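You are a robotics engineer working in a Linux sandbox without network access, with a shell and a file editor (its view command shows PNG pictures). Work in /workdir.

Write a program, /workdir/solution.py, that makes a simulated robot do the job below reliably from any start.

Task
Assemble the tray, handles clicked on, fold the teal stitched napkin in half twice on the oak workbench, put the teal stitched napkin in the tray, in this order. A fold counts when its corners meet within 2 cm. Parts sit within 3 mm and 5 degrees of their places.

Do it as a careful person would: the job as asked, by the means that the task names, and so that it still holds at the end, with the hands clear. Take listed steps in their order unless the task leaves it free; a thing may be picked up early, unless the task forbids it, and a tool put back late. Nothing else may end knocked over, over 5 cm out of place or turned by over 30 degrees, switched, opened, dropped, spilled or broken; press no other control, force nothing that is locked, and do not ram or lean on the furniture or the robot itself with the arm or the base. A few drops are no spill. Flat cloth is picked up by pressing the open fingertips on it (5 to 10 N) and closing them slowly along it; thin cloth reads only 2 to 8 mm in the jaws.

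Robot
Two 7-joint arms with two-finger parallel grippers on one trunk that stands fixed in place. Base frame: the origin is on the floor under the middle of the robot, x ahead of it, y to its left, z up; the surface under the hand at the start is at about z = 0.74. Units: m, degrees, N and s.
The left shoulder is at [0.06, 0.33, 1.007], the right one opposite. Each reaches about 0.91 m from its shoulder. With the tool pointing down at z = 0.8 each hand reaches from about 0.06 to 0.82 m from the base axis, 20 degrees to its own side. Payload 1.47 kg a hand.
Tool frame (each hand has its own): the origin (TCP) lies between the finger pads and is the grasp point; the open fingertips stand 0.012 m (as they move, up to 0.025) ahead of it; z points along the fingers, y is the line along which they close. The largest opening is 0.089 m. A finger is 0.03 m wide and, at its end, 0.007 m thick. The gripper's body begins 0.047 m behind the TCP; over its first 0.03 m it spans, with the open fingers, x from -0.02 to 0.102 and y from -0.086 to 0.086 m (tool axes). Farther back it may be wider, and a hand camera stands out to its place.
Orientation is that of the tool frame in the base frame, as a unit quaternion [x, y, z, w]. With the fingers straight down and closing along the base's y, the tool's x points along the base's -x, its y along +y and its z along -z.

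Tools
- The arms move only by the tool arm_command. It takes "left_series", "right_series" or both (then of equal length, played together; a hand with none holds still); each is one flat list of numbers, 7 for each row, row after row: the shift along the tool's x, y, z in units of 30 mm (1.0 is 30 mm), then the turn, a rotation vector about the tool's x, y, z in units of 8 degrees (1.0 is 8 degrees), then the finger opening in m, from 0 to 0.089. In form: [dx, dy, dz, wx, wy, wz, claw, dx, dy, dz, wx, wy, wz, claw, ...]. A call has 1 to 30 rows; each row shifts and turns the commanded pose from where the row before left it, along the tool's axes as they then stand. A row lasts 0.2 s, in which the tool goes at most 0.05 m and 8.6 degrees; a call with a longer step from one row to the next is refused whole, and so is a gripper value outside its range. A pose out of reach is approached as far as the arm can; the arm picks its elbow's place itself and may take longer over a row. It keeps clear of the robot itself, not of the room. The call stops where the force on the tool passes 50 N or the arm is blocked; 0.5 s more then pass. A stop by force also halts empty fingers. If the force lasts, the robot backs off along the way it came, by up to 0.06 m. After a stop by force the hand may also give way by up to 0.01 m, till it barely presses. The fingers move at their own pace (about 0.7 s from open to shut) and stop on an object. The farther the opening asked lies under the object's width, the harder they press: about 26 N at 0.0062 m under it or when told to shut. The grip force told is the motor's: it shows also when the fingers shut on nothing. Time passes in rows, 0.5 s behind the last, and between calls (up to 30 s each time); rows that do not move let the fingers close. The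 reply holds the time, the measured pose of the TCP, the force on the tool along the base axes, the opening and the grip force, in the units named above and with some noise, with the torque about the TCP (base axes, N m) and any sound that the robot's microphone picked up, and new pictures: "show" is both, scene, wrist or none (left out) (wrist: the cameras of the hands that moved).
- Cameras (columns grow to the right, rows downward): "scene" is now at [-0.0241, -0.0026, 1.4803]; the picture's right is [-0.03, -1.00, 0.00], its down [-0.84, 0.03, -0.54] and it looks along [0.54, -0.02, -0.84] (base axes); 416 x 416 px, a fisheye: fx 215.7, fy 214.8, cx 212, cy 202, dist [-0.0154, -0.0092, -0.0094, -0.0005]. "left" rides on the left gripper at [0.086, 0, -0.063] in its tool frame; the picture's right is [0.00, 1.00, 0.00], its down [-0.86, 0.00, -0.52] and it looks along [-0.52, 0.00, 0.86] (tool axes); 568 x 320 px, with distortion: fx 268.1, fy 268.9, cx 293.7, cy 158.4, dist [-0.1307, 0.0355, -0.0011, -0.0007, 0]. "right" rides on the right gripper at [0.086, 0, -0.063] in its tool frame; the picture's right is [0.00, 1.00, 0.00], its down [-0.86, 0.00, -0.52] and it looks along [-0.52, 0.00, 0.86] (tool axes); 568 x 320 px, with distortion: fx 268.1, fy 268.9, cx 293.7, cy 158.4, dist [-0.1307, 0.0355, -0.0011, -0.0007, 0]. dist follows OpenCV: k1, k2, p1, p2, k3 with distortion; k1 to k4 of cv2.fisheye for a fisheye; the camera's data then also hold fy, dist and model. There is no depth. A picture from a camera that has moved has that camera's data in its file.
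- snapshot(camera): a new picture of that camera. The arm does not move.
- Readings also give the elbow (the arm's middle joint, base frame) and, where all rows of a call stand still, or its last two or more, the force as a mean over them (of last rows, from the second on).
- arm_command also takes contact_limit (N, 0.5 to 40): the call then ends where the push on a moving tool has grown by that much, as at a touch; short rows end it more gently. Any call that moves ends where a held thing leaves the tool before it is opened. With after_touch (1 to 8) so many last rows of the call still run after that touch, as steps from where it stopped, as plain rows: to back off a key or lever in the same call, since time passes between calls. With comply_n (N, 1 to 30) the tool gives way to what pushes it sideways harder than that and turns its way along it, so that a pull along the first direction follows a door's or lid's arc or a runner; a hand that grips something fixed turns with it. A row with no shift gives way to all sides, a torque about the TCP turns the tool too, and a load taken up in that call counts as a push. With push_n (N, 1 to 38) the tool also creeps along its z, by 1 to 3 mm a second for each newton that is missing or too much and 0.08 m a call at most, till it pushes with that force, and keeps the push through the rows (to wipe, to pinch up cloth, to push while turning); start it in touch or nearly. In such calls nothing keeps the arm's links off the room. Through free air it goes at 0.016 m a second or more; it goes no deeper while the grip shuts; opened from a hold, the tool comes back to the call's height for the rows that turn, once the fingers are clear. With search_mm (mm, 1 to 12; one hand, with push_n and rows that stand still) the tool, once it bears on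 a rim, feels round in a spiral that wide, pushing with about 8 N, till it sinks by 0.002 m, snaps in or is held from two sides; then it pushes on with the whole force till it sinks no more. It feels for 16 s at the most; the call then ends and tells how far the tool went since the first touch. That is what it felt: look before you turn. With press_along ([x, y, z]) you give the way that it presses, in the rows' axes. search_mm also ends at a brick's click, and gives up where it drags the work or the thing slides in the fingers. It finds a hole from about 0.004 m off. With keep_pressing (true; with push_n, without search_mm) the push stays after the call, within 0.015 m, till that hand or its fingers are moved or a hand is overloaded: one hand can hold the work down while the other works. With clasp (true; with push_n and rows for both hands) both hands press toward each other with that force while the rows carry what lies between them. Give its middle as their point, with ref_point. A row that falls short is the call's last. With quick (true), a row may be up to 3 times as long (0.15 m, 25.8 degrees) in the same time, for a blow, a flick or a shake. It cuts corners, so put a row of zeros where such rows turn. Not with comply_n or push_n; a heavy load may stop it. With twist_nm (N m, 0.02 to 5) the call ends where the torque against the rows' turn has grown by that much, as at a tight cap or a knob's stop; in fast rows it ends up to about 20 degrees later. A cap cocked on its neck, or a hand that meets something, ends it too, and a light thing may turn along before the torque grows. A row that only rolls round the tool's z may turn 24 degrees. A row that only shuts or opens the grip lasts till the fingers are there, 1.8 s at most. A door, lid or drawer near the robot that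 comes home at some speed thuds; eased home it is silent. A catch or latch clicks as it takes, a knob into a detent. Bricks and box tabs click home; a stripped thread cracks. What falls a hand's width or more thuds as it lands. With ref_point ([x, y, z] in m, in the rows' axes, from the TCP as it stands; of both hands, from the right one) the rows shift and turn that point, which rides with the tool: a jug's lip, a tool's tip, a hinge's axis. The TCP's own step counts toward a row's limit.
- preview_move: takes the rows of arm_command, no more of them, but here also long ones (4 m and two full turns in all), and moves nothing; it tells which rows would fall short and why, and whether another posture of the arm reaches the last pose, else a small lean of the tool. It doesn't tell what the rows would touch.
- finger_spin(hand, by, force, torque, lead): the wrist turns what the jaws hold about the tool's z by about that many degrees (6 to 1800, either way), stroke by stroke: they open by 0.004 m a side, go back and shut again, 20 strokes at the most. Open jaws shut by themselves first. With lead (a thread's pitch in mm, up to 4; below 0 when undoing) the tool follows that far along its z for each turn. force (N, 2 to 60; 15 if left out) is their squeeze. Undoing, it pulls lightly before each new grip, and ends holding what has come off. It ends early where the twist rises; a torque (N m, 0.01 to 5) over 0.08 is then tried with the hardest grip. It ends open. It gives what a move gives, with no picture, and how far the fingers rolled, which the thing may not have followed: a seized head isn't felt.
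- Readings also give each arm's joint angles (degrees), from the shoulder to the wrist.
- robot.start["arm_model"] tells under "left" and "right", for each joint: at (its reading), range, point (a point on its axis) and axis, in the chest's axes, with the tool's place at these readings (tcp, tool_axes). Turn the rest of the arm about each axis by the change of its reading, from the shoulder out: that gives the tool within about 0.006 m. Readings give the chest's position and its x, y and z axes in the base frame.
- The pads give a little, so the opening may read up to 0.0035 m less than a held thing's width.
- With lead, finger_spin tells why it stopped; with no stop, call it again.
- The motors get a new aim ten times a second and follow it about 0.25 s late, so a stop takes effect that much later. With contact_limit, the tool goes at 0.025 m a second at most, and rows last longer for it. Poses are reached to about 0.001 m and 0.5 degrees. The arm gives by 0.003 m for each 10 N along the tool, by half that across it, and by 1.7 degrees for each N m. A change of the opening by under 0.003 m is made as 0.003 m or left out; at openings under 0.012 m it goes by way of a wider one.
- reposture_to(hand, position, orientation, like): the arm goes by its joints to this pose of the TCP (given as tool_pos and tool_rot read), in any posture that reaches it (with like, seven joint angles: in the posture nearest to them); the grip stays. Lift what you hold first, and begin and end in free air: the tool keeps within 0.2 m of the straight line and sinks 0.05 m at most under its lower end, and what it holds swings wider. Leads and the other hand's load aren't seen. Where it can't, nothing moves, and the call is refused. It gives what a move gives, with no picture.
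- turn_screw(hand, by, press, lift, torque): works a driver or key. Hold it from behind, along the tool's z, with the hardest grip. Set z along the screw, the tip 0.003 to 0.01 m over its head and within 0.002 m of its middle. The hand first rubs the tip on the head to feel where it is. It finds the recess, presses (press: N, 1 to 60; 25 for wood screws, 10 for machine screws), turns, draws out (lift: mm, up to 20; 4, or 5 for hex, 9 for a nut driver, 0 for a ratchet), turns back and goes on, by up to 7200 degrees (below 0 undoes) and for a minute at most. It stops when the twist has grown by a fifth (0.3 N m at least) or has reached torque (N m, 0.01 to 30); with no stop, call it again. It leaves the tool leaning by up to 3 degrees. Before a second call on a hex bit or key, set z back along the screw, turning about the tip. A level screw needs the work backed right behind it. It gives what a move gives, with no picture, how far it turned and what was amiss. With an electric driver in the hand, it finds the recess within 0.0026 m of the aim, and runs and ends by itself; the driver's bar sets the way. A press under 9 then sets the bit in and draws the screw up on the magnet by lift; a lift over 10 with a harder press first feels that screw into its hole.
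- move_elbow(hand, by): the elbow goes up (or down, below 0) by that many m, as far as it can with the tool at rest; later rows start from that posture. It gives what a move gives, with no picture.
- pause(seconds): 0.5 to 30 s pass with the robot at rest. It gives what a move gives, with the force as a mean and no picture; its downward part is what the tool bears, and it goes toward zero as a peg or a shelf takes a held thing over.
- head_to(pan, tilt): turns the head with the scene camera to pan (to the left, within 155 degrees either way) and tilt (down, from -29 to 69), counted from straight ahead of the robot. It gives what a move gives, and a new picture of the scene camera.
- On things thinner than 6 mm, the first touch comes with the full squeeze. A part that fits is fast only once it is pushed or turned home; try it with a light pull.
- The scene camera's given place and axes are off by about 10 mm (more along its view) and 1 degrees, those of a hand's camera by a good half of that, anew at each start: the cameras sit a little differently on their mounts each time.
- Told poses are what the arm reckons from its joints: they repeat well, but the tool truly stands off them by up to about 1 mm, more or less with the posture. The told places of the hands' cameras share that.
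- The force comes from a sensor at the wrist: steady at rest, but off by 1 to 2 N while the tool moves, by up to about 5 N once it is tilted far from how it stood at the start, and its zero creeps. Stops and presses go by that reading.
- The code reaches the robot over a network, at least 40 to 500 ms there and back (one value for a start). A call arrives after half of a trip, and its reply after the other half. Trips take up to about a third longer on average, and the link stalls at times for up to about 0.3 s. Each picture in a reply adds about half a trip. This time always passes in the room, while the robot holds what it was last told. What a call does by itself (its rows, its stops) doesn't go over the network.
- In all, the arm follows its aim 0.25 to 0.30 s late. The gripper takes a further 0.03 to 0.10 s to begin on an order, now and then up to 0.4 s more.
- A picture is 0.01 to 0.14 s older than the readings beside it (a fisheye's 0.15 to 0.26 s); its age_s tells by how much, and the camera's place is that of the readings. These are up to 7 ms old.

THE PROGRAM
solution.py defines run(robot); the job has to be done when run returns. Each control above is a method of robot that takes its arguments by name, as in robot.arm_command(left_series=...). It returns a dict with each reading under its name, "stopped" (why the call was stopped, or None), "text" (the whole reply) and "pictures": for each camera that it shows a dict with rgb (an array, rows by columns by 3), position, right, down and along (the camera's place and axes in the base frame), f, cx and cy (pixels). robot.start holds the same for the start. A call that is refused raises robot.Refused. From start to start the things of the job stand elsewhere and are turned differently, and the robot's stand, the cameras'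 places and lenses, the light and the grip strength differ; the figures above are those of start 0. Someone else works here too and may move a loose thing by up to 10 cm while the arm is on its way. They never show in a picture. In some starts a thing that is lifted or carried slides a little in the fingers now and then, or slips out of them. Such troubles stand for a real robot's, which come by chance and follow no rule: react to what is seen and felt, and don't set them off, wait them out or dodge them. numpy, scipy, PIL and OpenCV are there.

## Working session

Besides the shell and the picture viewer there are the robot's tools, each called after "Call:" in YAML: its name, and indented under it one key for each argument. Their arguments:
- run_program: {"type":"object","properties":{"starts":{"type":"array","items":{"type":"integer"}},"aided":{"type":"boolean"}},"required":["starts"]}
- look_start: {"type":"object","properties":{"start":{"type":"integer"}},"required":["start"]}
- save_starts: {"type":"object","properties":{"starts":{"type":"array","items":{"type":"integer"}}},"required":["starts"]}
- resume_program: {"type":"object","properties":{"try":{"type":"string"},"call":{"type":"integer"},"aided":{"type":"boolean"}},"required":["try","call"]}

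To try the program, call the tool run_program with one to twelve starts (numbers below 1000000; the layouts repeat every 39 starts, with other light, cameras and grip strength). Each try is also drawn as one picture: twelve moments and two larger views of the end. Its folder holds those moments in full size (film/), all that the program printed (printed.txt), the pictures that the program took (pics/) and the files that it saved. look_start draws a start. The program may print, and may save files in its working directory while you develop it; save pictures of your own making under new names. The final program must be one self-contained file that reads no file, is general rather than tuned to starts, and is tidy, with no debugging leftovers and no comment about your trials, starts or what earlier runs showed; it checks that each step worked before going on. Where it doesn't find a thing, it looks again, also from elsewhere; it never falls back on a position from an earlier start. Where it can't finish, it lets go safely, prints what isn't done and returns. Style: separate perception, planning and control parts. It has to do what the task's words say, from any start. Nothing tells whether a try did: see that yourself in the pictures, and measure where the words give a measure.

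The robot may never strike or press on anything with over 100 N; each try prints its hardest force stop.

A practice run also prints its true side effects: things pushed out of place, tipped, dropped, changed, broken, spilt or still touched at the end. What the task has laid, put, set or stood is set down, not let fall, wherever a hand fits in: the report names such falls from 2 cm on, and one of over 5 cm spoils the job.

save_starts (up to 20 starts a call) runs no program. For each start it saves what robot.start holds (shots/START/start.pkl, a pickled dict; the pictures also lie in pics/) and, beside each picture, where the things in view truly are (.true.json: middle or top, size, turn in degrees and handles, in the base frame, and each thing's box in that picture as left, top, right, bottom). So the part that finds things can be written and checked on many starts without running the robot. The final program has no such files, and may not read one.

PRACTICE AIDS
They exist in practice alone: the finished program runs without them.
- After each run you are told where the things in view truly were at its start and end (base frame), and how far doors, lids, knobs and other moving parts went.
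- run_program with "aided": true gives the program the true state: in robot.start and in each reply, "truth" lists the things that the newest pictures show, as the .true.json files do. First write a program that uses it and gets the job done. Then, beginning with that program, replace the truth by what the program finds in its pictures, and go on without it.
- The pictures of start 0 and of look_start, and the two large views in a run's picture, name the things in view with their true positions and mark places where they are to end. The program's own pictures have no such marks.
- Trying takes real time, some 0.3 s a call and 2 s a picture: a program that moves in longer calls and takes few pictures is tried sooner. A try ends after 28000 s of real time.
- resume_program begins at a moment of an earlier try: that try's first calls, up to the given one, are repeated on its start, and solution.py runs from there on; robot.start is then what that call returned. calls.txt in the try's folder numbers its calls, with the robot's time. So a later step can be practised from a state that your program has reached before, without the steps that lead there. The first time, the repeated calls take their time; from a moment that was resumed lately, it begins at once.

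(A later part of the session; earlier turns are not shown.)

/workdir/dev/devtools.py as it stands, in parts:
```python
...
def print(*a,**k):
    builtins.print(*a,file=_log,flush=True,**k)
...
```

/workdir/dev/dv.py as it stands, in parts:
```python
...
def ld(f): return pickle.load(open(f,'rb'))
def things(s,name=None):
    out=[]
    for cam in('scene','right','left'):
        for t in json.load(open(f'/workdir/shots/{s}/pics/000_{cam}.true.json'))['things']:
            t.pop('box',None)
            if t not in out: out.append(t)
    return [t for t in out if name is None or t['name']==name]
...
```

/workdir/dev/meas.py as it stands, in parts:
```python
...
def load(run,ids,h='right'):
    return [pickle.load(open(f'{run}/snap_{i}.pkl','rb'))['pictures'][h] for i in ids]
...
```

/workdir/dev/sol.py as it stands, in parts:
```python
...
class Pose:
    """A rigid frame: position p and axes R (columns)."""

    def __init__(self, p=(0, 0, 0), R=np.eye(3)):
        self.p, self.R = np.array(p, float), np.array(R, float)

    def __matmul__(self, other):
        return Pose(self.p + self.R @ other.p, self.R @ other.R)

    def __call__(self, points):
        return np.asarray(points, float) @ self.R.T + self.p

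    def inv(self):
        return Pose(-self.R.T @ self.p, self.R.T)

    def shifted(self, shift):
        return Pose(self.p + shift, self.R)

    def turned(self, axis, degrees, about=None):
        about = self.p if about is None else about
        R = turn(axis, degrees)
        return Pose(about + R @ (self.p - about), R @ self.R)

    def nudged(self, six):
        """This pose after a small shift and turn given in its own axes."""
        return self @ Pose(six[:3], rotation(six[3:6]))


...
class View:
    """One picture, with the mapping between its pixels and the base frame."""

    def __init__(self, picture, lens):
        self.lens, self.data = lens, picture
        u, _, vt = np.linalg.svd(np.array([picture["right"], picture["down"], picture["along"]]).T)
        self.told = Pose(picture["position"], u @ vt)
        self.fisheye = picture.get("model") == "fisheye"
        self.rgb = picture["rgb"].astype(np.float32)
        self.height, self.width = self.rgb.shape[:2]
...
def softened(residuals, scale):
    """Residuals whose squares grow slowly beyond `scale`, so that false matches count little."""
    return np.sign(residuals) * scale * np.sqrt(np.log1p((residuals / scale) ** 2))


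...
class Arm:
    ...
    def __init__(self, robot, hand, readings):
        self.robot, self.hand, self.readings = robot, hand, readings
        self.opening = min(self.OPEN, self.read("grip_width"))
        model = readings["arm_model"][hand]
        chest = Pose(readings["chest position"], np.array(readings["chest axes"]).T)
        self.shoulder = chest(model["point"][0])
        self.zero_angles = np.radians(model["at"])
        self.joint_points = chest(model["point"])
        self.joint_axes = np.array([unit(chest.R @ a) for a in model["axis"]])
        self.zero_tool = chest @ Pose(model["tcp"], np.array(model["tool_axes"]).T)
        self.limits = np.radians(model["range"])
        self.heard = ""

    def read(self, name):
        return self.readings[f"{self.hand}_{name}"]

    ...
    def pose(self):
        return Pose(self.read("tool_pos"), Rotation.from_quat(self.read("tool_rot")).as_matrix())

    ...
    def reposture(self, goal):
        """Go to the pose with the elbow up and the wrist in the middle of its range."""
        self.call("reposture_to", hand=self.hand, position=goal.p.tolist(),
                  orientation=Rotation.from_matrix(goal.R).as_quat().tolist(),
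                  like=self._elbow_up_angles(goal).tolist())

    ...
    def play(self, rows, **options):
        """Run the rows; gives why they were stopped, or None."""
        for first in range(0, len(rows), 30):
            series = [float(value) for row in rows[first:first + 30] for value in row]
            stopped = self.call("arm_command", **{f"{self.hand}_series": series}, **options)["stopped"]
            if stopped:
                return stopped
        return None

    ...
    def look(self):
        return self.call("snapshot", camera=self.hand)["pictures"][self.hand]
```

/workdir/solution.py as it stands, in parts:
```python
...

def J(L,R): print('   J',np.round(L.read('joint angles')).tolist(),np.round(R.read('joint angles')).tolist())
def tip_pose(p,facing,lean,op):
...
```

```bash
cd /workdir; mkdir -p dev/old; cp src/*.py dev/old/; cp dev/sol.py dev/old/sol_old.py
cat > src/00_head.py <<'E'
"""Assemble the napkin tray, click its handles on, fold the napkin twice and lay it in the tray.

Lengths are in metres and angles in degrees; the outlines of parts are listed in millimetres.
"""
import itertools

import cv2
import numpy as np
from scipy.ndimage import map_coordinates
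from scipy.optimize import least_squares
from scipy.spatial.transform import Rotation

MM = 0.001
X, Y, Z = np.eye(3)
RANDOM = np.random.default_rng(0)


class Failed(Exception):
    """The job cannot go on."""


class Mishap(Exception):
    """One attempt at a step went wrong; the step may be tried again."""


# ======================================================================================
# Geometry
# ======================================================================================
def length(v):
    return np.linalg.norm(v, axis=-1)


def unit(v):
    return np.asarray(v, float) / np.maximum(length(v), 1e-12)[..., None]


def rotation(vector):
    return cv2.Rodrigues(np.asarray(vector, float))[0]


def rotation_vector(matrix):
    return Rotation.from_matrix(matrix).as_rotvec()


def turn(axis, degrees):
    return rotation(unit(axis) * np.radians(degrees))


def wrap(degrees):
    return (degrees + 180.0) % 360.0 - 180.0


def heading(v):
    return np.degrees(np.arctan2(v[1], v[0]))


def direction(degrees):
    return np.array([np.cos(np.radians(degrees)), np.sin(np.radians(degrees)), 0.0])


def angle_between(a, b):
    return np.degrees(np.arccos(np.clip(unit(a) @ unit(b), -1.0, 1.0)))


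def at_level(point, z):
    return np.array([point[0], point[1], z])


class Pose:
    """A rigid frame: position p and axes R (columns)."""

    def __init__(self, p=(0, 0, 0), R=np.eye(3)):
        self.p, self.R = np.array(p, float), np.array(R, float)

    def __matmul__(self, other):
        return Pose(self.p + self.R @ other.p, self.R @ other.R)

    def __call__(self, points):
        return np.asarray(points, float) @ self.R.T + self.p

    def inv(self):
        return Pose(-self.R.T @ self.p, self.R.T)

    def shifted(self, shift):
        return Pose(self.p + shift, self.R)

    def raised(self, height):
        return self.shifted(Z * height)

    def turned(self, axis, degrees, about=None):
        about = self.p if about is None else about
        R = turn(axis, degrees)
        return Pose(about + R @ (self.p - about), R @ self.R)

    def nudged(self, six):
        """This pose after a small shift and turn given in its own axes."""
        return self @ Pose(six[:3], rotation(six[3:6]))

    def reversed(self):
        """This pose turned half round about its own z."""
        return Pose(self.p, self.R * [-1, -1, 1])

    def upright(self):
        return Pose(self.p, turn(Z, self.yaw))

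    @property
    def yaw(self):
        return heading(self.R[:, 0])

    @property
    def tilt(self):
        return angle_between(self.R[:, 2], Z)


def tool_axes(facing, pitch=0.0):
    """Fingers down, the camera's side towards `facing`; pitch swings the fingertips that way."""
    return turn(Z, facing) @ np.diag([1.0, -1.0, -1.0]) @ turn(Y, pitch)


class Box:
    """A solid block between two corners (mm) of a frame."""

    def __init__(self, frame, corner, opposite):
        corner, opposite = np.array(corner) * MM, np.array(opposite) * MM
        self.pose, self.half = frame @ Pose((corner + opposite) / 2), np.abs(opposite - corner) / 2
        self.to_own = self.pose.inv()

    def distance(self, points):
        """How far the points are outside the block; below zero inside it."""
        excess = np.abs(self.to_own(points)) - self.half
        return length(np.maximum(excess, 0.0)) + np.minimum(excess.max(-1), 0.0)

    def hides(self, eye, points):
        start = self.to_own(eye)
        step = self.to_own(points) - start
        step[np.abs(step) < 1e-9] = 1e-9
        near, far = (-self.half - start) / step, (self.half - start) / step
        enter, leave = np.minimum(near, far).max(-1), np.maximum(near, far).min(-1)
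        return (enter < leave) & (enter > 0) & ((1 - enter) * length(step) > 2 * MM)

    def skin(self, spacing):
        ticks = [np.linspace(-h, h, int(np.ceil(2 * h / spacing)) + 1) for h in self.half]
        grid = np.stack(np.meshgrid(*ticks), -1).reshape(-1, 3)
        return self.pose(grid[(np.abs(grid) > self.half - 1e-9).any(1)])


def hidden_by(boxes, eye, points):
    hidden = np.zeros(np.shape(points)[:-1], bool)
    for box in boxes:
        hidden |= box.hides(eye, points)
    return hidden


def clearance(points, boxes, enough=0.02):
    """The least distance of the points from the boxes, as far as it is under `enough`."""
    least = enough
    for box in boxes:
        extent = np.abs(box.pose.R) @ box.half + enough
        near = points[(np.abs(points - box.pose.p) < extent).all(1)]
        if len(near):
            least = min(least, box.distance(near).min())
    return least
E
cat > src/10_kit.py <<'E'


# ======================================================================================
# Models of the gripper and of the tray kit
# ======================================================================================
BENCH_LEVEL = 0.74
WIDE_OPEN = 0.089
CAMERA_SEAT = Pose([0.086, 0.0, -0.063], np.array([[0, 1, 0], [-0.8549, 0, -0.5188], [-0.5188, 0, 0.8549]]).T)


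def fingertip_depth(opening):
    """How far the fingertips stand ahead of the TCP: they swing forward as they close."""
    return np.sqrt(0.055 ** 2 - (opening / 2 - 0.009) ** 2) - 0.030


def finger_boxes(tool, opening):
    tip, inner = fingertip_depth(opening) / MM, opening / 2 / MM
    steps = [(15, 7, tip, tip - 17), (15, 11.5, tip - 17, tip - 40), (17, 25, tip - 40, tip - 57), (19, 38, tip - 57, -47)]
    return [Box(tool, (-half, side * inner, front), (half, side * (inner + thickness), back))
            for half, thickness, front, back in steps for side in (-1, 1)]


def body_boxes(tool):
    return [Box(tool, (-20, -86, -47), (20, 86, -77)), Box(tool, (20, -50, -47), (106, 50, -90)),
            Box(tool, (-48, -60, -77), (55, 60, -270))]


def gripper_outline(opening):
    """Points on the gripper's surface, in the tool frame."""
    return np.concatenate([box.skin(5 * MM) for box in finger_boxes(Pose(), opening)]
                          + [box.skin(20 * MM) for box in body_boxes(Pose())])


class Part:
    """A side or a handle. Its frame: the middle of its lower edge, x along it, z up."""

    SHAPES = {
        "plain side": [((-98, -3, 0), (98, 3, 34))],
        "notched side": [((-98, -3, 0), (98, 3, 34)), ((22.5, -3, 34), (46, 3, 42)), ((-46, -3, 34), (-22.5, 3, 42))],
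        "handle": [((-22, -5, 0), (22, 5, 14)), ((14.5, -2.5, 14), (19.5, 2.5, 33)),
                   ((-19.5, -2.5, 14), (-14.5, 2.5, 33)), ((-17, -2.5, 30.5), (17, 2.5, 35.5))]}

    def __init__(self, kind, pose, place=None):
        self.kind, self.pose, self.place, self.fitted = kind, pose, place, False
        self.outline = np.concatenate([box.skin(6 * MM) for box in self.boxes(Pose())])
        self.thickness = 10 * MM if kind == "handle" else 6 * MM
        self.centre = Z * 17 * MM

    def boxes(self, pose=None):
        return [Box(pose or self.pose, *corners) for corners in self.SHAPES[self.kind]]

    @property
    def middle(self):
        return self.pose(self.centre)


class Kit:
    """The parts board with all that is on it. Its frame: under the tray's middle, the rack towards -y."""

    BOARD, BASE = ((-110, -385, 0), (110, 115, 6)), ((-106, -106, 6), (106, 106, 14))
    RACK = (-145, -191, -237, -283)
    FLOOR, WALL_AT, WALL_TOP = 14 * MM, 83 * MM, 44 * MM
    SEATS = (Pose([0, 0.083, 0.034]), Pose([0, -0.083, 0.034]))

    def __init__(self, pose):
        self.pose, self.handles = pose, []
        orders = [("plain side", self.RACK[1], 90), ("plain side", self.RACK[3], -90),
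                  ("notched side", self.RACK[0], 180), ("notched side", self.RACK[2], 0)]
        self.sides = [Part(kind, pose @ Pose([0, y * MM, 6 * MM]),
                           Pose(R=turn(Z, yaw)) @ Pose([0, -self.WALL_AT, 10 * MM])) for kind, y, yaw in orders]

    @property
    def level(self):
        return self.pose.p[2]

    @property
    def parts(self):
        return self.sides + self.handles

    def move_to(self, pose):
        """Take a new estimate of the frame; what is fitted to the tray goes with it."""
        change, self.pose = pose @ self.pose.inv(), pose
        for part in self.parts:
            if part.fitted:
                part.pose = change @ part.pose

    def floors(self):
        bench = Box(Pose([0, 0, self.level]), (-2000, -2000, -200), (2000, 2000, 0))
        return [bench, Box(self.pose, *self.BOARD), Box(self.pose, *self.BASE)]

    def uprights(self, without=None):
        blocks = [((47 * a, y + 3.6 * b, 6), (63 * a, y + 8.8 * b, 18))
                  for y in self.RACK for a in (-1, 1) for b in (-1, 1)]
        pegs = [((32 * a, -338, 6), (64 * a, -332, 22)) for a in (-1, 1)]
        return ([Box(self.pose, *corners) for corners in blocks + pegs]
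                + [box for part in self.parts if part is not without for box in part.boxes()])

    def solids(self, without=None):
        return self.floors() + self.uprights(without)
E
cat > src/20_camera.py <<'E'


# ======================================================================================
# Perception: cameras and general fitting
# ======================================================================================
class Lens:
    """What is learnt about one camera: how it sits on its mount and how it renders the bench."""

    def __init__(self):
        self.error = np.zeros(6)
        self.bench_colour = None


class View:
    """One picture, with the mapping between its pixels and the base frame."""

    def __init__(self, picture, lens, opening=None):
        self.lens, self.data, self.opening = lens, picture, opening
        u, _, vt = np.linalg.svd(np.array([picture["right"], picture["down"], picture["along"]]).T)
        self.told = Pose(picture["position"], u @ vt)
        self.tool = self.told @ CAMERA_SEAT.inv()
        self.fingers = [] if opening is None else finger_boxes(self.tool, opening)
        self.rgb = picture["rgb"].astype(np.float32)
        self.height, self.width = self.rgb.shape[:2]
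        self.wood = cv2.GaussianBlur(self.rgb @ np.float32([0.5, 0.5, 0.0]), (0, 0), 0.6)
        self.logs = np.log(cv2.GaussianBlur(self.rgb, (0, 0), 0.7) + 3.0)
        if lens.bench_colour is None:
            self.learn_bench_colour()

    def learn_bench_colour(self):
        """The bench is the commonest warm colour on the level where it stands."""
        grid = np.mgrid[0.3:0.95:0.01, -0.8:0.6:0.01].reshape(2, -1).T
        pixels = self.project(np.c_[grid, np.full(len(grid), BENCH_LEVEL)])
        column, row = pixels[self.inside(pixels)].astype(int).T
        colours = self.logs[row, column]
        colours = colours[colours[:, 1] > np.percentile(colours[:, 1], 30)]
        tints = np.diff(colours, axis=1)
        support = (length(tints[:, None] - tints[None, ::5]) < 0.05).sum(1) * (tints.sum(1) < -0.15)
        self.lens.bench_colour = np.median(colours[length(tints - tints[np.argmax(support)]) < 0.05], axis=0)

    def colours(self):
        """Redness, blueness and brightness of each pixel, as log ratios to the bench's."""
        red, green, blue = np.moveaxis(self.logs - self.lens.bench_colour, -1, 0)
        return red - green, blue - green, green

    def pose(self, error=None):
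        return self.told.nudged(self.lens.error if error is None else error)

    @property
    def eye(self):
        return self.pose().p

    def _to_pixels(self, q):
        d = self.data
        k = d["dist"]
        depth = np.maximum(q[..., 2], 1e-3)
        x, y = q[..., 0] / depth, q[..., 1] / depth
        r2 = x * x + y * y
        if d["model"] == "fisheye":
            r = np.sqrt(r2) + 1e-12
            t = np.arctan(r)
            scale = t * (1 + k[0] * t ** 2 + k[1] * t ** 4 + k[2] * t ** 6 + k[3] * t ** 8) / r
            u, v = x * scale, y * scale
        else:
            bounded = np.minimum(r2, 3.0)
            scale = 1 + bounded * (k[0] + bounded * (k[1] + bounded * k[4]))
            u = x * scale + 2 * k[2] * x * y + k[3] * (r2 + 2 * x * x)
            v = y * scale + k[2] * (r2 + 2 * y * y) + 2 * k[3] * x * y
        return np.stack([u * d["f"] + d["cx"], v * d["fy"] + d["cy"]], -1)

    def project(self, points, error=None):
        return self._to_pixels(self.pose(error).inv()(points))

    def rays(self, pixels):
        """Directions (base frame) in which the camera sees these pixels."""
        pixels = np.asarray(pixels, float)
        q = np.zeros(pixels.shape[:-1] + (3,)) + Z
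        for _ in range(20):
            q[..., :2] += (pixels - self._to_pixels(q)) / self.data["f"]
        return unit(q @ self.pose().R.T)

    def on_level(self, pixels, z):
        rays = self.rays(pixels)
        return self.eye + rays * ((z - self.eye[2]) / np.minimum(rays[..., 2], -1e-3))[..., None]

    def pixels_per_metre(self, point):
        return self.data["f"] / max(self.pose().inv()(point)[2], 0.02)

    def inside(self, pixels, border=2):
        return ((pixels[..., 0] > border) & (pixels[..., 0] < self.width - 1 - border)
                & (pixels[..., 1] > border) & (pixels[..., 1] < self.height - 1 - border))

    def sees(self, points, solids=()):
        return self.inside(self.project(points), 4) & ~hidden_by([*solids, *self.fingers], self.eye, points)

    def from_above(self, image, centre, half, step, blank=0.0):
        """The image as it would look from straight above: rows along x, columns along y."""
        ticks = np.arange(-half, half + step / 2, step)
        points = centre + ticks[:, None, None] * X + ticks[None, :, None] * Y
        pixels = self.project(points).astype(np.float32)
        flat = cv2.remap(image.astype(np.float32), pixels[..., 0], pixels[..., 1], cv2.INTER_LINEAR)
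        return np.where(self.sees(points), flat, np.float32(blank)), points


def sample(image, pixels):
    return map_coordinates(image, [pixels[..., 1], pixels[..., 0]], order=1, mode="nearest")


def ramp(values, zero, one):
    return np.clip((values - zero) / (one - zero), 0.0, 1.0)


def softened(residuals, scale):
    """Residuals whose squares grow slowly beyond `scale`, so that false matches count little."""
    return np.sign(residuals) * scale * np.sqrt(np.log1p((residuals / scale) ** 2))


class Edges:
    """Points on a thing's edges, with each edge's direction and the way off its bright face."""

    def __init__(self, segments, spacing=4 * MM):
        points, along, outward = [], [], []
        for a, b, out in segments:
            a, b = np.array(a) * MM, np.array(b) * MM
            count = max(3, int(round(length(b - a) / spacing)) + 1)
            points += list(np.linspace(a, b, count))
            along += [unit(b - a)] * count
            outward += [out] * count
        self.points, self.along, self.outward = (np.array(v, float) for v in (points, along, outward))

    def match(self, view, pose, span, solids=()):
        """Look across each visible edge for the step down in brightness.

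        Gives the matched model points, the picture's normals there, the pixels found and
        how many points were looked for.
        """
        keep = view.sees(pose(self.points + 0.5 * MM * self.outward), solids)
        world = pose(self.points[keep])
        pixels = view.project(world)
        tangent = view.project(world + 1e-4 * self.along[keep] @ pose.R.T) - pixels
        normal = unit(np.c_[-tangent[:, 1], tangent[:, 0]])
        away = view.project(world + 1e-4 * self.outward[keep] @ pose.R.T) - pixels
        normal *= np.sign((away * normal).sum(1))[:, None]
        offsets = np.arange(-span - 1.0, span + 1.01, 0.25)
        line = pixels[:, None] + offsets[None, :, None] * normal[:, None]
        beside = np.c_[normal[:, 1], -normal[:, 0]][:, None]
        profile = sum(sample(view.wood, line + k * beside) for k in (-1, 0, 1)) / 3
        drop, offsets = profile[:, :-6] - profile[:, 6:], offsets[3:-3]
        best = np.clip(np.argmax(drop * np.exp(-0.35 * (offsets / span) ** 2), axis=1), 1, len(offsets) - 2)
        rows = np.arange(len(best))
        a, b, c = drop[rows, best - 1], drop[rows, best], drop[rows, best + 1]
        found = offsets[best] + 0.25 * np.clip(0.5 * (a - c) / np.minimum(a - 2 * b + c, -1e-6), -1, 1)
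        good = (b > 3.0) & (np.abs(found) < span)
        return self.points[keep][good], normal[good], (pixels + found[:, None] * normal)[good], len(rows)

    def fit(self, views, guess, doubt, solids=lambda pose: (), spans=(9, 5, 2.5, 2)):
        """The pose near the guess whose edges fit the views, and the share of edges that are found.

        `doubt` tells how far off the guess may be, along and about its own axes.
        """
        scale, x = np.r_[np.array(doubt[:3]) * MM, np.radians(doubt[3:])], np.zeros(6)
        for span in spans:
            pose = guess.nudged(x * scale)
            matches = [self.match(view, pose, span, solids(pose)) for view in views]

            def misfit(x):
                return np.concatenate([edge_misfit(view, guess.nudged(x * scale), match)
                                       for view, match in zip(views, matches)])
            x = least_squares(lambda x: np.r_[softened(misfit(x), span / 4) / 0.5, x], x, max_nfev=8).x
        return guess.nudged(x * scale), (np.abs(misfit(x)) < 0.9).sum() / max(sum(m[3] for m in matches), 20)


def edge_misfit(view, pose, match, error=None):
    points, normal, pixels, _ = match
    return ((view.project(pose(points), error) - pixels) * normal).sum(1)


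def placed(points, positions, axes):
    """Model points as they lie under each of many poses."""
    return np.einsum("nij,kj->nki", axes, points, optimize=True) + positions[:, None]


def search_poses(score, positions, axes, shift, angle, keep=60, rounds=8, brood=30):
    """Improve the best of many random poses by ever smaller random steps; best first."""
    scores = np.concatenate([score(positions[k:k + 4000], axes[k:k + 4000]) for k in range(0, len(axes), 4000)])
    for size in 0.75 ** np.arange(rounds):
        best = np.argsort(-scores)[:keep]
        positions, axes = np.repeat(positions[best], brood, 0), np.repeat(axes[best], brood, 0)
        steps = RANDOM.normal(size=(len(axes), 6)) * size * (np.arange(len(axes)) % brood > 0)[:, None]
        positions = positions + np.einsum("nij,nj->ni", axes, steps[:, :3] * shift)
        axes = axes @ Rotation.from_rotvec(steps[:, 3:] * angle, degrees=True).as_matrix()
        scores = score(positions, axes)
        winners = scores.reshape(-1, brood).argmax(1) + brood * np.arange(len(best))
        positions, axes, scores = positions[winners], axes[winners], scores[winners]
    return [Pose(positions[k], axes[k]) for k in np.argsort(-scores)]
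E
cat > src/30_find.py <<'E'


# ======================================================================================
# Perception: the kit and its sides
# ======================================================================================
def spot_kit(view, centre, half, yaws):
    """A first estimate of the kit's frame from the blue board round the brown base, or None."""
    step, reach = 4 * MM, 0.42
    _, blue, light = view.colours()
    board = ramp(blue, 0.08, 0.24) * ramp(light, -1.5, -1.0) * ramp(light, 0.55, 0.3)
    seen, points = view.from_above(board - 0.3, at_level(centre, BENCH_LEVEL + 8 * MM), half + reach, step)
    ticks = np.arange(-reach, reach + step / 2, step)
    grid = ticks[:, None, None] * X + ticks[None, :, None] * Y + Z * 3 * MM
    best = (0.0, None)
    for yaw in yaws:
        local = grid @ turn(Z, yaw)
        off_board, on_base = Box(Pose(), *Kit.BOARD).distance(local), np.abs(local[..., :2]).max(-1) < 0.098
        pattern = np.where(off_board < 0, np.where(on_base, -1.0, 1.0), -1.0 * (off_board < 0.04))
        scores = cv2.matchTemplate(seen, pattern.astype(np.float32), cv2.TM_CCORR) / np.abs(pattern).sum()
        row, column = np.array(np.unravel_index(np.argmax(scores), scores.shape)) + len(ticks) // 2
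        if scores.max() > best[0]:
            best = scores.max(), Pose(at_level(points[row, column], BENCH_LEVEL), turn(Z, yaw))
    return best[1] if best[0] > 0.12 else None


def groove_segments():
    for at, rim in itertools.product((-83, 83), (-1, 1)):
        yield (-76, at + 3.25 * rim, 14), (76, at + 3.25 * rim, 14), (0, -rim, 0)
        yield (at + 3.25 * rim, -76, 14), (at + 3.25 * rim, 76, 14), (-rim, 0, 0)


def top_segments(kind):
    """The rim of a side's upper face."""
    if kind == "plain side":
        runs, ends = [(0, 34, 78.5, 34), (87.5, 34, 97, 34)], [(79.7, 1), (86.3, -1), (98, 1)]
    else:
        runs, ends = [(0, 34, 21, 34), (24, 42, 34, 42), (60, 34, 97, 34)], [(98, 1)]
    for way in (-1, 1):
        for (x0, z0, x1, z1), rim in itertools.product(runs, (-1, 1)):
            yield (way * x0, 3 * rim, z0), (way * x1, 3 * rim, z1), (0, rim, 0)
        for x, out in ends:
            yield (way * x, -1.5, 34), (way * x, 1.5, 34), (way * out, 0, 0)
        if kind == "notched side":
            yield (way * 22.5, -1.5, 42), (way * 22.5, 1.5, 42), (-way, 0, 0)


GROOVES = Edges(groove_segments())
SIDE_TOPS = {kind: Edges(top_segments(kind)) for kind in ("plain side", "notched side")}


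def calibrate(views, kit, doubt):
    """Find how the camera sits on its mount, together with the kit's frame, from the base's grooves."""
    lens, guess, solids = views[0].lens, kit.pose, kit.uprights()
    scale = np.r_[[6 * MM] * 3, [0.012] * 3, np.array(doubt[:3]) * MM, np.radians(doubt[3])]
    x = np.zeros(10)

    def frame(x):
        return guess.nudged(np.r_[x[6:9] * scale[6:9], 0.0, 0.0, x[9] * scale[9]])

    for span in (16, 10, 6, 3, 2, 1.5):
        matches = [GROOVES.match(view, frame(x), span, solids) for view in views]

        def misfit(x):
            return np.concatenate([edge_misfit(view, frame(x), match, x[:6] * scale[:6])
                                   for view, match in zip(views, matches)])
        x = least_squares(lambda x: np.r_[softened(misfit(x), span / 4) / 0.5, x], x, max_nfev=8).x
        lens.error = x[:6] * scale[:6]
    return frame(x), (np.abs(misfit(x)) < 0.7).sum() / max(sum(match[3] for match in matches), 100)


def fit_tray(views, kit, hiding=(), without=None, doubt=3.0):
    """The tray's frame from its free grooves and the walls that stand in the others."""
    walls = [side for side in kit.sides if side.fitted]
    segments = [(a, b, out) for a, b, out in groove_segments()
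                if all(length(side.place.p[:2] - (np.add(a, b) * MM / 2)[:2]) > 0.01 for side in walls)]
    for side in walls:
        segments += [(side.place(np.array(a) * MM) / MM, side.place(np.array(b) * MM) / MM, side.place.R @ out)
                     for a, b, out in top_segments(side.kind)]
    solids = [*kit.uprights(without), *hiding]
    return Edges(segments).fit(views, kit.pose, (doubt, doubt, 0.2, 0.01, 0.01, doubt / 2), lambda pose: solids)


def fit_standing_side(views, side, guess, solids, doubt):
    return SIDE_TOPS[side.kind].fit(views, guess, doubt, lambda pose: solids + side.boxes(pose))


# ======================================================================================
# Perception: the handles
# ======================================================================================
CLIP_CORNERS = np.array(list(itertools.product((-22, 22), (-5, 5), (0, 14)))) * MM
BAIL_LINE = np.array([(way * x, 0, z) for way in (-1, 1)
                      for x, z in [(17, 13), (17, 27), (16.2, 30), (14, 32.2), (11, 33)][::-way]]) * MM
BAIL_RADIUS = 2.5 * MM
HANDLE_POINTS = np.array([(x, y, z) for x in (-20.5, -10, 0, 10, 20.5) for y in (-3.5, 3.5) for z in (1.5, 12.5)]
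                         + [(x, 0, z) for x in (-17, 17) for z in (18, 21, 24, 27)] * 2
                         + [(x, 0, 33) for x in (-12, -6, 0, 6, 12)] * 2) * MM


def brass(view):
    _, blue, light = view.colours()
    return ramp(blue, -0.22, -0.52) * ramp(light, -2.2, -1.6)


def spot_handles(view, level):
    """Where the view shows patches of brass."""
    count, _, sizes, centres = cv2.connectedComponentsWithStats((brass(view) > 0.6).astype(np.uint8))
    spots = [(view.on_level(centres[k], level), sizes[k, cv2.CC_STAT_AREA]) for k in range(1, count)]
    return [point for point, area in sorted(spots, key=lambda spot: -spot[1])
            if area / view.pixels_per_metre(point) ** 2 > 70e-6 and 0.1 < point[0] < 1.1 and abs(point[1]) < 1.0]


def handle_cover(view, pose, pixels):
    """How much of each pixel a handle at this pose would fill."""
    corners = view.project(pose(CLIP_CORNERS))
    hull = corners[cv2.convexHull(corners.astype(np.float32), returnPoints=False)[:, 0]]
    sides = unit(np.roll(hull, -1, 0) - hull)
    normals = np.c_[sides[:, 1], -sides[:, 0]]
    normals *= np.sign(((hull - hull.mean(0)) * normals).sum(1))[:, None]
    outside = (pixels @ normals.T - (hull * normals).sum(1)).max(1)
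    line, radius = view.project(pose(BAIL_LINE)), BAIL_RADIUS * view.pixels_per_metre(pose(Z * 0.025))
    for a, b in zip(line, line[1:]):
        t = np.clip((pixels - a) @ (b - a) / max((b - a) @ (b - a), 1e-9), 0.0, 1.0)
        outside = np.minimum(outside, length(pixels - a - t[:, None] * (b - a)) - radius)
    return 0.5 - 0.5 * np.tanh(outside / 1.2)


class BrassPatch:
    """The brass that one view shows round a point, and where something else may hide it."""

    def __init__(self, view, centre, solids, others=(), radius=0.045):
        self.view, size = view, radius * view.pixels_per_metre(centre)
        middle, self.stride = view.project(centre), max(1, int(size / 45))
        ticks = np.arange(-int(size), int(size) + 1, self.stride)
        grid = np.stack(np.meshgrid(ticks, ticks), -1) + np.round(middle)
        self.corner, inside = grid[0, 0], view.inside(grid, 0)
        shown = sample(brass(view), grid) * inside
        behind = view.eye + view.rays(grid) * (length(centre - view.eye) + 0.012)
        unsure = hidden_by([*solids, *view.fingers], view.eye, behind)
        unsure = (cv2.dilate(unsure.astype(np.uint8), np.ones((3, 3))) > 0) & (shown < 0.6) | ~inside
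        for other in others:
            unsure |= handle_cover(view, other, grid.reshape(-1, 2)).reshape(unsure.shape) > 0.1
        self.pixels, self.shown = grid[~unsure], shown[~unsure]
        blur = 1.5 * MM * view.pixels_per_metre(centre) / self.stride
        self.map = np.pad(cv2.GaussianBlur(np.where(unsure, 0.45, shown), (0, 0), blur)[1:-1, 1:-1], 1)

    def support(self, points):
        cells = np.round((self.view.project(points) - self.corner) / self.stride).astype(int)
        cells = np.clip(cells, 0, len(self.map) - 1)
        return self.map[cells[..., 1], cells[..., 0]]

    def misfit(self, pose):
        return handle_cover(self.view, pose, self.pixels) - self.shown


def fit_handle(patches, guess, doubt=(8, 8, 8, 25, 25, 25)):
    """The pose near the guess whose outline fits the brass, its misfit, and the share of it that is seen."""
    scale = np.r_[np.array(doubt[:3]) * MM, np.radians(doubt[3:])]
    result = least_squares(lambda x: np.concatenate([p.misfit(guess.nudged(x * scale)) for p in patches] + [x]),
                           np.zeros(6), max_nfev=15, diff_step=1e-3, ftol=1e-3)
    pose = guess.nudged(result.x * scale)
    covers = [handle_cover(patch.view, pose, patch.pixels) for patch in patches]
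    seen = sum(np.minimum(cover, patch.shown).sum() for cover, patch in zip(covers, patches))
    return pose, result.cost, seen / max(sum(cover.sum() for cover in covers), 150.0)


def find_handle(views, centre, kit, others=(), without=None):
    """The pose of a handle that lies in any way near the centre, or None."""
    solids = [box for box in kit.uprights(without) if not any(box.distance(o.p) < 0.03 for o in others)]
    patches = [BrassPatch(view, centre, solids, others) for view in views]
    richest = max(patches, key=lambda patch: patch.shown.sum())
    lit = richest.pixels[richest.shown > 0.6]
    if len(lit) < 25:
        return None
    count = 24000
    axes = Rotation.random(count, random_state=RANDOM).as_matrix()
    seen = richest.view.on_level(RANDOM.choice(lit, count), centre[2] + RANDOM.uniform(-0.01, 0.02, count))
    positions = seen - np.einsum("nij,nj->ni", axes, RANDOM.choice(HANDLE_POINTS, count))

    def score(positions, axes):
        points = placed(HANDLE_POINTS, positions, axes)
        sunk = np.maximum(kit.level - points[..., 2].min(1), 0.0)
        return sum(patch.support(points).mean(1) for patch in patches) / len(patches) - 30 * sunk

    choices = []
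    for pose in search_poses(score, positions, axes, 3 * MM, 10.0):
        if len(choices) < 4 and all(angle_between(pose.R[:, 2], other.R[:, 2]) > 25
                                    or abs(pose.R[:, 0] @ other.R[:, 0]) < 0.9 for other in choices):
            choices.append(pose)
    pose, _, share = min((fit_handle(patches, choice) for choice in choices), key=lambda fit: fit[1])
    return pose if share > 0.7 else None
E
cat src/00_head.py src/10_kit.py src/20_camera.py src/30_find.py > dev/sol.py
cat > dev/t_kit.py <<'E'
from dv import *
for s in list(range(41))+[42,81]:
    d=ld(f'shots/{s}/start.pkl'); T=np.array(things(s,'tray')[0]['top']); t0=time.time()
    V=View(d['pictures']['scene'],Lens()); K=spot_kit(V,np.array([0.62,-0.05,0]),0.4,np.arange(-180,180,4.)); t1=time.time()
    W=View(d['pictures']['right'],Lens(),0.089); sp=spot_handles(W,0.75); H=[t['centre'] for t in things(s,'brass handle')]
    print(s,None if K is None else ((K.p-T)[:2]*1000).round(),K and round(K.yaw),round(t1-t0,1),np.exp(V.lens.bench_colour).round(),np.exp(W.lens.bench_colour).round(),[int(1000*min([length((p-h)[:2]) for h in H]+[9])) for p in sp])
E
python3 dev/t_kit.py
```

```text
0 [-4. 15.] 0 1.5 [96. 89. 74.] [115.  99.  78.] [8]
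1 [-4. 15.] 0 1.3 [141. 120.  92.] [143. 123.  95.] [7]
2 [ 6. -9.] 0 1.5 [124. 100.  76.] [130. 103.  79.] [19]
3 [8. 5.] 0 1.5 [140. 112.  82.] [130. 104.  76.] [15]
4 [ 4. 23.] 0 1.4 [140. 113.  82.] [138. 114.  84.] [13, 10]
5 [-12.   3.] 0 1.5 [152. 120.  86.] [132. 106.  75.] [13, 14]
6 [ 8. -1.] 0 1.4 [135. 108.  82.] [145. 117.  90.] [16, 12]
7 [-344. -279.] -92 1.4 [130. 100.  74.] [133. 105.  80.] [7, 12]
8 [16.  5.] 0 1.4 [153. 122.  85.] [166. 134.  94.] [21, 1]
9 [-18.   3.] 0 1.5 [123. 107.  85.] [117.  99.  77.] []
10 [-6.  3.] 0 1.4 [144. 115.  88.] [157. 127.  97.] [7, 31]
11 [-6. 13.] 0 1.5 [119.  94.  73.] [113.  91.  72.] [12]
12 [ 0. 23.] 0 1.5 [131. 106.  82.] [128. 104.  80.] [10, 10]
13 [ 8. 21.] 0 1.6 [140. 113.  85.] [140. 112.  83.] [21]
14 [-8.  7.] 0 1.4 [150. 122.  93.] [151. 125.  98.] [18, 6]
15 [-12.   9.] 0 1.5 [147. 117.  87.] [133. 108.  80.] [12, 15]
16 [0. 3.] 0 1.5 [113.  94.  71.] [121.  99.  75.] [7, 13]
17 [ 2. 17.] 0 1.3 [137. 110.  79.] [113.  92.  63.] [6, 14]
18 [12. -1.] 0 1.5 [148. 116.  86.] [133. 106.  80.] [13, 10]
19 [ 0. 23.] 0 1.4 [131. 107.  79.] [120.  99.  74.] [8, 11]
20 [ 6. 17.] 0 1.5 [133. 107.  75.] [156. 132.  96.] [16, 11]
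21 [-8. -1.] 0 1.5 [125. 103.  78.] [126.  99.  71.] [16, 26]
22 [-336. -187.] -88 1.6 [134. 106.  74.] [138. 110.  79.] [8, 19]
23 [12.  5.] 0 1.4 [107.  85.  63.] [146. 111.  82.] [5, 14]
24 [ 4. -3.] 0 1.5 [125.  98.  73.] [146. 119.  88.] [18]
25 [24. -5.] 0 1.3 [128. 107.  86.] [129. 106.  84.] [19, 17]
26 [-8.  5.] 0 1.4 [132. 107.  79.] [122. 108.  86.] [7]
27 [32.  3.] 0 1.5 [110.  93.  75.] [116.  92.  69.] [0]
28 [ 4. 21.] 0 1.4 [113.  96.  76.] [119.  98.  79.] [9, 12]
29 [-4. 17.] 0 1.5 [123. 107.  86.] [122. 107.  86.] [19, 10]
30 [8. 7.] 0 1.5 [123. 100.  76.] [127. 103.  79.] [3, 20]
31 [ 6. -7.] 0 1.5 [140. 111.  82.] [123.  93.  67.] [28, 10]
32 [18. 17.] 0 1.4 [117. 103.  80.] [118.  97.  72.] [5, 5]
33 [26. -5.] 0 1.5 [141. 110.  82.] [128. 104.  77.] [11, 8]
34 [-4. -5.] 0 1.4 [132. 103.  80.] [125. 101.  79.] [12, 13]
35 [26. 11.] 0 1.5 [129. 104.  81.] [140. 112.  86.] [22, 53]
36 [-340. -225.] -80 1.6 [116.  94.  72.] [113.  91.  72.] [18, 9]
37 [-8. 11.] 0 1.4 [138. 109.  82.] [127. 106.  79.] [13, 4]
38 [ 8. -3.] 0 1.4 [123. 103.  78.] [138. 104.  76.] [10, 17]
39 [8. 7.] 0 1.5 [146. 121.  99.] [129. 110.  90.] [10, 7]
40 [ 4. -5.] 0 1.5 [129. 114.  89.] [135. 110.  82.] [11]
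42 [12.  5.] 0 1.4 [134. 109.  80.] [144. 118.  88.] [33]
81 [-4.  9.] 0 1.5 [160. 134. 108.] [154. 129. 104.] [8]
```

```bash
cd /workdir; python3 - <<'E'
import re
s=open('src/30_find.py').read()
s=s.replace("view.from_above(board - 0.3, at","view.from_above(board, at")
s=s.replace("""        pattern = np.where(off_board < 0, np.where(on_base, -1.0, 1.0), -1.0 * (off_board < 0.04))
        scores = cv2.matchTemplate(seen, pattern.astype(np.float32), cv2.TM_CCORR) / np.abs(pattern).sum()
""","""        bare, round_it = (off_board < 0) & ~on_base, (off_board >= 0) & (off_board < 0.04)
        pattern = bare / bare.sum() - 0.5 * on_base / on_base.sum() - round_it / round_it.sum()
        scores = cv2.matchTemplate(seen, pattern.astype(np.float32), cv2.TM_CCORR)
""").replace("best[0] > 0.12","best[0] > 0.2")
open('src/30_find.py','w').write(s)
E
cat src/00_head.py src/10_kit.py src/20_camera.py src/30_find.py | sed 's/    return best\[1\] if best/    print(round(best[0],2),end=" "); return best[1] if best/' > dev/sol.py; sed -i 's/np.array(\[0.62,-0.05,0\]),0.4/np.array([0.68,-0.05,0]),0.3/; s/,round(t1-t0,1),np.exp.*/,end=" | ")/' dev/t_kit.py; python3 dev/t_kit.py
```

```text
0.64 0 [-4. 15.] 0 | 0.61 1 [-4. 15.] 0 | 0.49 2 [ 2. -9.] 0 | 0.6 3 [8. 5.] 0 | 0.6 4 [ 4. 23.] 0 | 0.6 5 [-12.   3.] 0 | 0.58 6 [ 8. -1.] 0 | 0.53 7 [-4. -3.] -4 | 0.57 8 [16.  5.] 0 | 0.61 9 [-18.   3.] 0 | 0.58 10 [-6.  7.] 0 | 0.65 11 [-6. 13.] 0 | 0.54 12 [ 0. 23.] 0 | 0.61 13 [ 8. 21.] 0 | 0.55 14 [-8.  7.] 0 | 0.59 15 [-12.   9.] 0 | 0.54 16 [-4.  3.] 0 | 0.65 17 [ 2. 17.] 0 | 0.53 18 [12. -1.] 0 | 0.64 19 [ 0. 23.] 0 | 0.62 20 [ 6. 17.] 0 | 0.63 21 [-8. -1.] 0 | 0.54 22 [0. 9.] 0 | 0.5 23 [8. 5.] 0 | 0.62 24 [ 4. -3.] 0 | 0.58 25 [24. -5.] 0 | 0.63 26 [-8.  5.] 0 | 0.54 27 [32.  3.] 0 | 0.57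 28 [ 4. 21.] 0 | 0.58 29 [-4. 17.] 0 | 0.6 30 [8. 7.] 0 | 0.57 31 [ 6. -7.] 0 | 0.63 32 [18. 17.] 0 | 0.51 33 [26. -5.] 0 | 0.63 34 [-4. -5.] 0 | 0.53 35 [26. 11.] 0 | 0.57 36 [0. 3.] 0 | 0.64 37 [-8. 11.] 0 | 0.55 38 [ 8. -3.] 0 | 0.62 39 [8. 7.] 0 | 0.62 40 [ 4. -5.] 0 | 0.56 42 [12.  5.] 0 | 0.61 81 [-4.  9.] 0 | 
```

```bash
cd /workdir; python3 - <<'E'
s=open('src/30_find.py').read()
a=s.index('def spot_kit'); b=s.index('def groove_segments')
s=s[:a]+'''def best_match(view, image, centre, half, yaws, pattern, reach, step):
    """Where, within `half` of the centre, a flat pattern fits the image best; gives its score and frame."""
    seen, points = view.from_above(image, centre, half + reach, step)
    ticks = np.arange(-reach, reach + step / 2, step)
    grid = ticks[:, None, None] * X + ticks[None, :, None] * Y
    fits = []
    for yaw in yaws:
        scores = cv2.matchTemplate(seen, pattern(grid @ turn(Z, yaw)).astype(np.float32), cv2.TM_CCORR)
        row, column = np.array(np.unravel_index(np.argmax(scores), scores.shape)) + len(ticks) // 2
        fits.append((scores.max(), Pose(points[row, column], turn(Z, yaw))))
    return max(fits, key=lambda fit: fit[0])


def spot_kit(view, centre, half, yaws):
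    """A first estimate of the kit's frame from the blue board round the brown base, or None."""
    def pattern(points):
        off_board = Box(Pose(), *Kit.BOARD).distance(points + Z * 3 * MM)
        base = np.abs(points).max(-1) < 0.098
        bare, beyond = (off_board < 0) & ~base, (off_board >= 0) & (off_board < 0.04)
        return bare / bare.sum() - 0.5 * base / base.sum() - beyond / beyond.sum()

    _, blue, light = view.colours()
    board = ramp(blue, 0.08, 0.24) * ramp(light, -1.5, -1.0) * ramp(light, 0.55, 0.3)
    score, pose = best_match(view, board, at_level(centre, BENCH_LEVEL + 8 * MM), half, yaws, pattern, 0.42, 4 * MM)
    return pose.raised(-8 * MM) if score > 0.3 else None


def spot_grooves(view, guess):
    """The kit's frame as this view alone shows it, from the dark grooves of the base."""
    def pattern(points):
        x, y = np.abs(points[..., 0]), np.abs(points[..., 1])
        off = np.where(np.minimum(x, y) < 0.075, np.abs(np.maximum(x, y) - Kit.WALL_AT), 1.0)
        floor, rim = off < 3 * MM, (off > 4 * MM) & (off < 10 * MM)
        return floor / floor.sum() - rim / rim.sum()

    size = int(14 * MM * view.pixels_per_metre(guess.p)) | 1
    dark = cv2.morphologyEx(view.logs[..., 0], cv2.MORPH_BLACKHAT, np.ones((size, size)))
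    yaws = guess.yaw + np.arange(-7.5, 8, 1.5)
    return best_match(view, np.minimum(dark, 0.5), guess(Z * Kit.FLOOR), 0.05, yaws, pattern, 0.105, MM)[1].raised(-Kit.FLOOR)


'''+s[b:]
a=s.index('def calibrate'); b=s.index('def fit_tray')
s=s[:a]+'''def calibrate(views, kit, doubt):
    """Find how the camera sits on its mount, together with the kit's frame, from the base's grooves.

    `doubt` tells how far off the kit's frame may be in x, y, z (mm) and yaw.
    """
    lens, solids = views[0].lens, kit.uprights()
    scale, x = np.r_[[6 * MM] * 3, [0.012] * 3, np.array(doubt[:3]) * MM, np.radians(doubt[3])], np.zeros(10)

    def frame(x):
        return kit.pose.nudged(np.r_[x[6:9] * scale[6:9], 0.0, 0.0, x[9] * scale[9]])

    def misfit(x):
        return np.concatenate([edge_misfit(view, frame(x), match, x[:6] * scale[:6])
                               for view, match in zip(views, matches)])

    matches = [GROOVES.match(view, spot_grooves(view, kit.pose), 6) for view in views]
    x = least_squares(lambda x: np.r_[misfit(x) / 2, x], x, max_nfev=10).x
    for span in (5, 3, 2, 1.5):
        lens.error = x[:6] * scale[:6]
        matches = [GROOVES.match(view, frame(x), span, solids) for view in views]
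        x = least_squares(lambda x: np.r_[softened(misfit(x), span / 4) / 0.5, x], x, max_nfev=8).x
    lens.error = x[:6] * scale[:6]
    return frame(x), (np.abs(misfit(x)) < 0.7).sum() / max(sum(match[3] for match in matches), 100)


def free_bench(view, level):
    """Points of the bench, each with its distance from whatever is not bare bench."""
    red, blue, _ = view.colours()
    bare, points = view.from_above(np.hypot(red, blue) < 0.12, np.array([0.5, 0.0, level]), 0.6, 5 * MM)
    bare = cv2.medianBlur((bare > 0.5).astype(np.uint8), 3)
    return points.reshape(-1, 3), cv2.distanceTransform(bare, cv2.DIST_L2, 5).ravel() * 5 * MM


'''+s[b:]
open('src/30_find.py','w').write(s)
E
cat > src/40_plan.py <<'E'


# ======================================================================================
# Planning: what an arm can reach, where it looks from, how it grips and which way it goes
# ======================================================================================
class Reach:
    """One arm's kinematics."""

    WRIST_BACK, WRIST_OFFSET, STRETCH = 0.247, 0.076, 0.6485

    def __init__(self, readings, hand):
        model = readings["arm_model"][hand]
        chest = Pose(readings["chest position"], np.array(readings["chest axes"]).T)
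        self.points, self.axes = chest(model["point"]), unit(model["axis"]) @ chest.R.T
        self.shoulder, self.zero_angles = self.points[0], np.radians(model["at"])
        self.zero_tool = chest @ Pose(model["tcp"], np.array(model["tool_axes"]).T)
        self.limits = np.array(model["range"], float)

    def to_wrist(self, pose):
        return pose.p - self.WRIST_BACK * pose.R[:, 2] - self.shoulder

    def spare(self, pose):
        """How much farther the arm could stretch at this pose of the tool."""
        v = self.to_wrist(pose)
        along = v @ pose.R[:, 2]
        return self.STRETCH - np.hypot(along, np.sqrt(max(v @ v - along ** 2, 0.0)) - self.WRIST_OFFSET)

    def roll(self, pose):
        """The tool's turn away from facing straight out from the shoulder."""
        return wrap(self._split(pose.R)[0] - heading(self.to_wrist(pose)))

    @staticmethod
    def _split(R):
        """Axes as (facing, lean): the upright tool's heading and the turn that leans it."""
        axis = np.array([R[1, 2], -R[0, 2], 0.0])
        lean = unit(axis) * np.arctan2(length(axis), -R[2, 2])
        return heading(rotation(lean).T @ R[:, 0]), lean

    def _forward(self, angles):
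        frame, points, axes = Pose(), [], []
        for point, axis, angle in zip(self.points, self.axes, angles - self.zero_angles):
            points.append(frame(point))
            axes.append(frame.R @ axis)
            R = rotation(axis * angle)
            frame = frame @ Pose(point - R @ point, R)
        return frame @ self.zero_tool, np.array(points), np.array(axes)

    def angles(self, goal):
        """Joint angles for the pose with the elbow straight up, whatever the joints' limits."""
        angles = np.radians([heading(self.to_wrist(goal)), 20.0, 0.0, 110.0, 0.0, 50.0, -self.roll(goal)])
        for _ in range(40):
            tool, points, axes = self._forward(angles)
            error = np.r_[goal.p - tool.p, 0.3 * rotation_vector(goal.R @ tool.R.T)]
            if length(error) < 2 * MM:
                break
            jacobian = np.r_[np.cross(axes, tool.p - points).T, 0.3 * axes.T] * [1, 1, 0, 1, 1, 1, 1]
            step = jacobian.T @ np.linalg.solve(jacobian @ jacobian.T + 1e-4 * np.eye(6), error)
            angles = angles + step * min(1.0, 0.3 / max(np.abs(step).max(), 1e-9))
        return np.degrees(angles)

    def nearly_allows(self, pose):
        return self.spare(pose) > 3 * MM and abs(self.roll(pose)) < 150

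    def allows(self, pose):
        if not self.nearly_allows(pose):
            return False
        angles = self.angles(pose)
        return bool(np.all((angles > self.limits[:, 0] + 1) & (angles < self.limits[:, 1] - 1)) and abs(angles[6]) < 155)

    def between(self, a, b, step, count=1):
        """Poses from a (left out) to b; the wrist goes the way round that keeps it in range."""
        (facing, lean_a), (facing_b, lean_b) = self._split(a.R), self._split(b.R)
        swing = self.roll(b) - self.roll(a)
        swing += wrap(facing_b - facing - swing)
        angle = abs(swing) + np.degrees(length(lean_b - lean_a))
        count = int(max(count, np.ceil(length(b.p - a.p) / step), np.ceil(angle / 8.0)))
        return [Pose(a.p + t * (b.p - a.p), rotation(lean_a + t * (lean_b - lean_a)) @ tool_axes(facing + t * swing))
                for t in np.arange(1, count + 1) / count]

    def leaned_in(self, pose, about, spare=0.012):
        """The pose, leaned about a point towards the shoulder as far as the reach needs."""
        axis = np.cross(Z, at_level(self.shoulder - about, 0.0))
        for degrees in range(0, 60, 4):
            leaned = pose.turned(axis, degrees, about)
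            if self.spare(leaned) > spare:
                break
        return leaned


def plan_view(reach, solids, target, distance, facing, slant=0.0):
    """A pose from which the hand camera looks at the target; `slant` tips its view towards `facing`."""
    outline, sight = gripper_outline(WIDE_OPEN), CAMERA_SEAT.R[:, 2] + 0.12 * X
    axes = tool_axes(facing, slant + 25.0)
    for farther in np.arange(0.0, 0.2, 0.015):
        pose = Pose(target - axes @ (CAMERA_SEAT.p + unit(sight) * (distance + farther)), axes)
        pose = reach.leaned_in(pose, target)
        if clearance(pose(outline), solids) >= 0.02:
            break
    return pose


def plan_route(reach, start, goal, outline, solids, margin=8 * MM):
    """Waypoints to the goal: straight if that is clear, else over what is in the way, as low as may be."""
    def clear(a, b):
        return all(clearance(pose(outline), solids, margin) >= margin for pose in [a] + reach.between(a, b, 0.015))

    if clear(start, goal):
        return [goal]
    for rise in np.arange(0.0, 0.16, 0.012):
        level = max(start.p[2], goal.p[2]) + rise
        up, over = (Pose(at_level(pose.p, level), pose.R) for pose in (start, goal))
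        if clear(up, over):
            break
    return [up, over, goal]


class Grasp:
    """How a part is gripped: the tool's pose in its frame, the width between the jaws, and their opening before."""

    def __init__(self, tip, axes, width, opening):
        self.tool = Pose(tip - axes[:, 2] * fingertip_depth(width), axes)
        self.width, self.opening = width, opening

    def room(self, pose, solids):
        """How near the gripper, open or shut, comes to the solids with the part at this pose."""
        tool = pose @ self.tool
        return min(clearance(tool(gripper_outline(opening)), solids, 6 * MM) for opening in (self.opening, self.width))


def top_grasp(part, offset, facing=0.0, lean=0.0, low=None):
    """A grip across the part's thickness from over its top; `low` is the height of the fingertips on it."""
    low = low or (2.5 * MM if part.kind == "handle" else 12 * MM)
    tip = [offset, 0.0, low + 0.015 * abs(np.sin(np.radians(lean)))]
    return Grasp(tip, tool_axes(facing, lean), part.thickness, part.thickness + 0.02)


def plan_fitting(reach, part, place, solids):
    """A grasp with which the part can be taken as it stands and put in its place, and the pose to put it at."""
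    if part.pose.tilt > (25 if part.kind == "handle" else 50):
        return None
    is_side = part.kind != "handle"
    offsets = (0.0, -0.02, 0.02, -0.04, 0.04, -0.06, 0.06) if is_side else (0.0,)
    lows = (12 * MM, 21 * MM) if is_side else (2.5 * MM, 7 * MM)
    options = []
    for offset, facing, lean, low in itertools.product(offsets, (0, 180), range(-16, 49, 8), lows):
        grasp = top_grasp(part, offset, facing, lean, low)
        pick = part.pose @ grasp.tool
        if not (reach.nearly_allows(pick) and reach.nearly_allows(pick.raised(0.05))):
            continue
        for goal, tilt in itertools.product((place, place.reversed()), (0, -3, 3) if part.kind == "plain side" else (0,)):
            goal = goal.turned(goal.R[:, 0], tilt)
            put = goal @ grasp.tool
            if reach.nearly_allows(put) and reach.nearly_allows(put.raised(0.05)):
                stretch = max(0.02 - min(reach.spare(pick), reach.spare(put)), 0.0)
                cost = (abs(offset) / 0.02 + abs(lean) / 16 + abs(tilt) / 2 + 3 * (low > lows[0]) + stretch / 0.008
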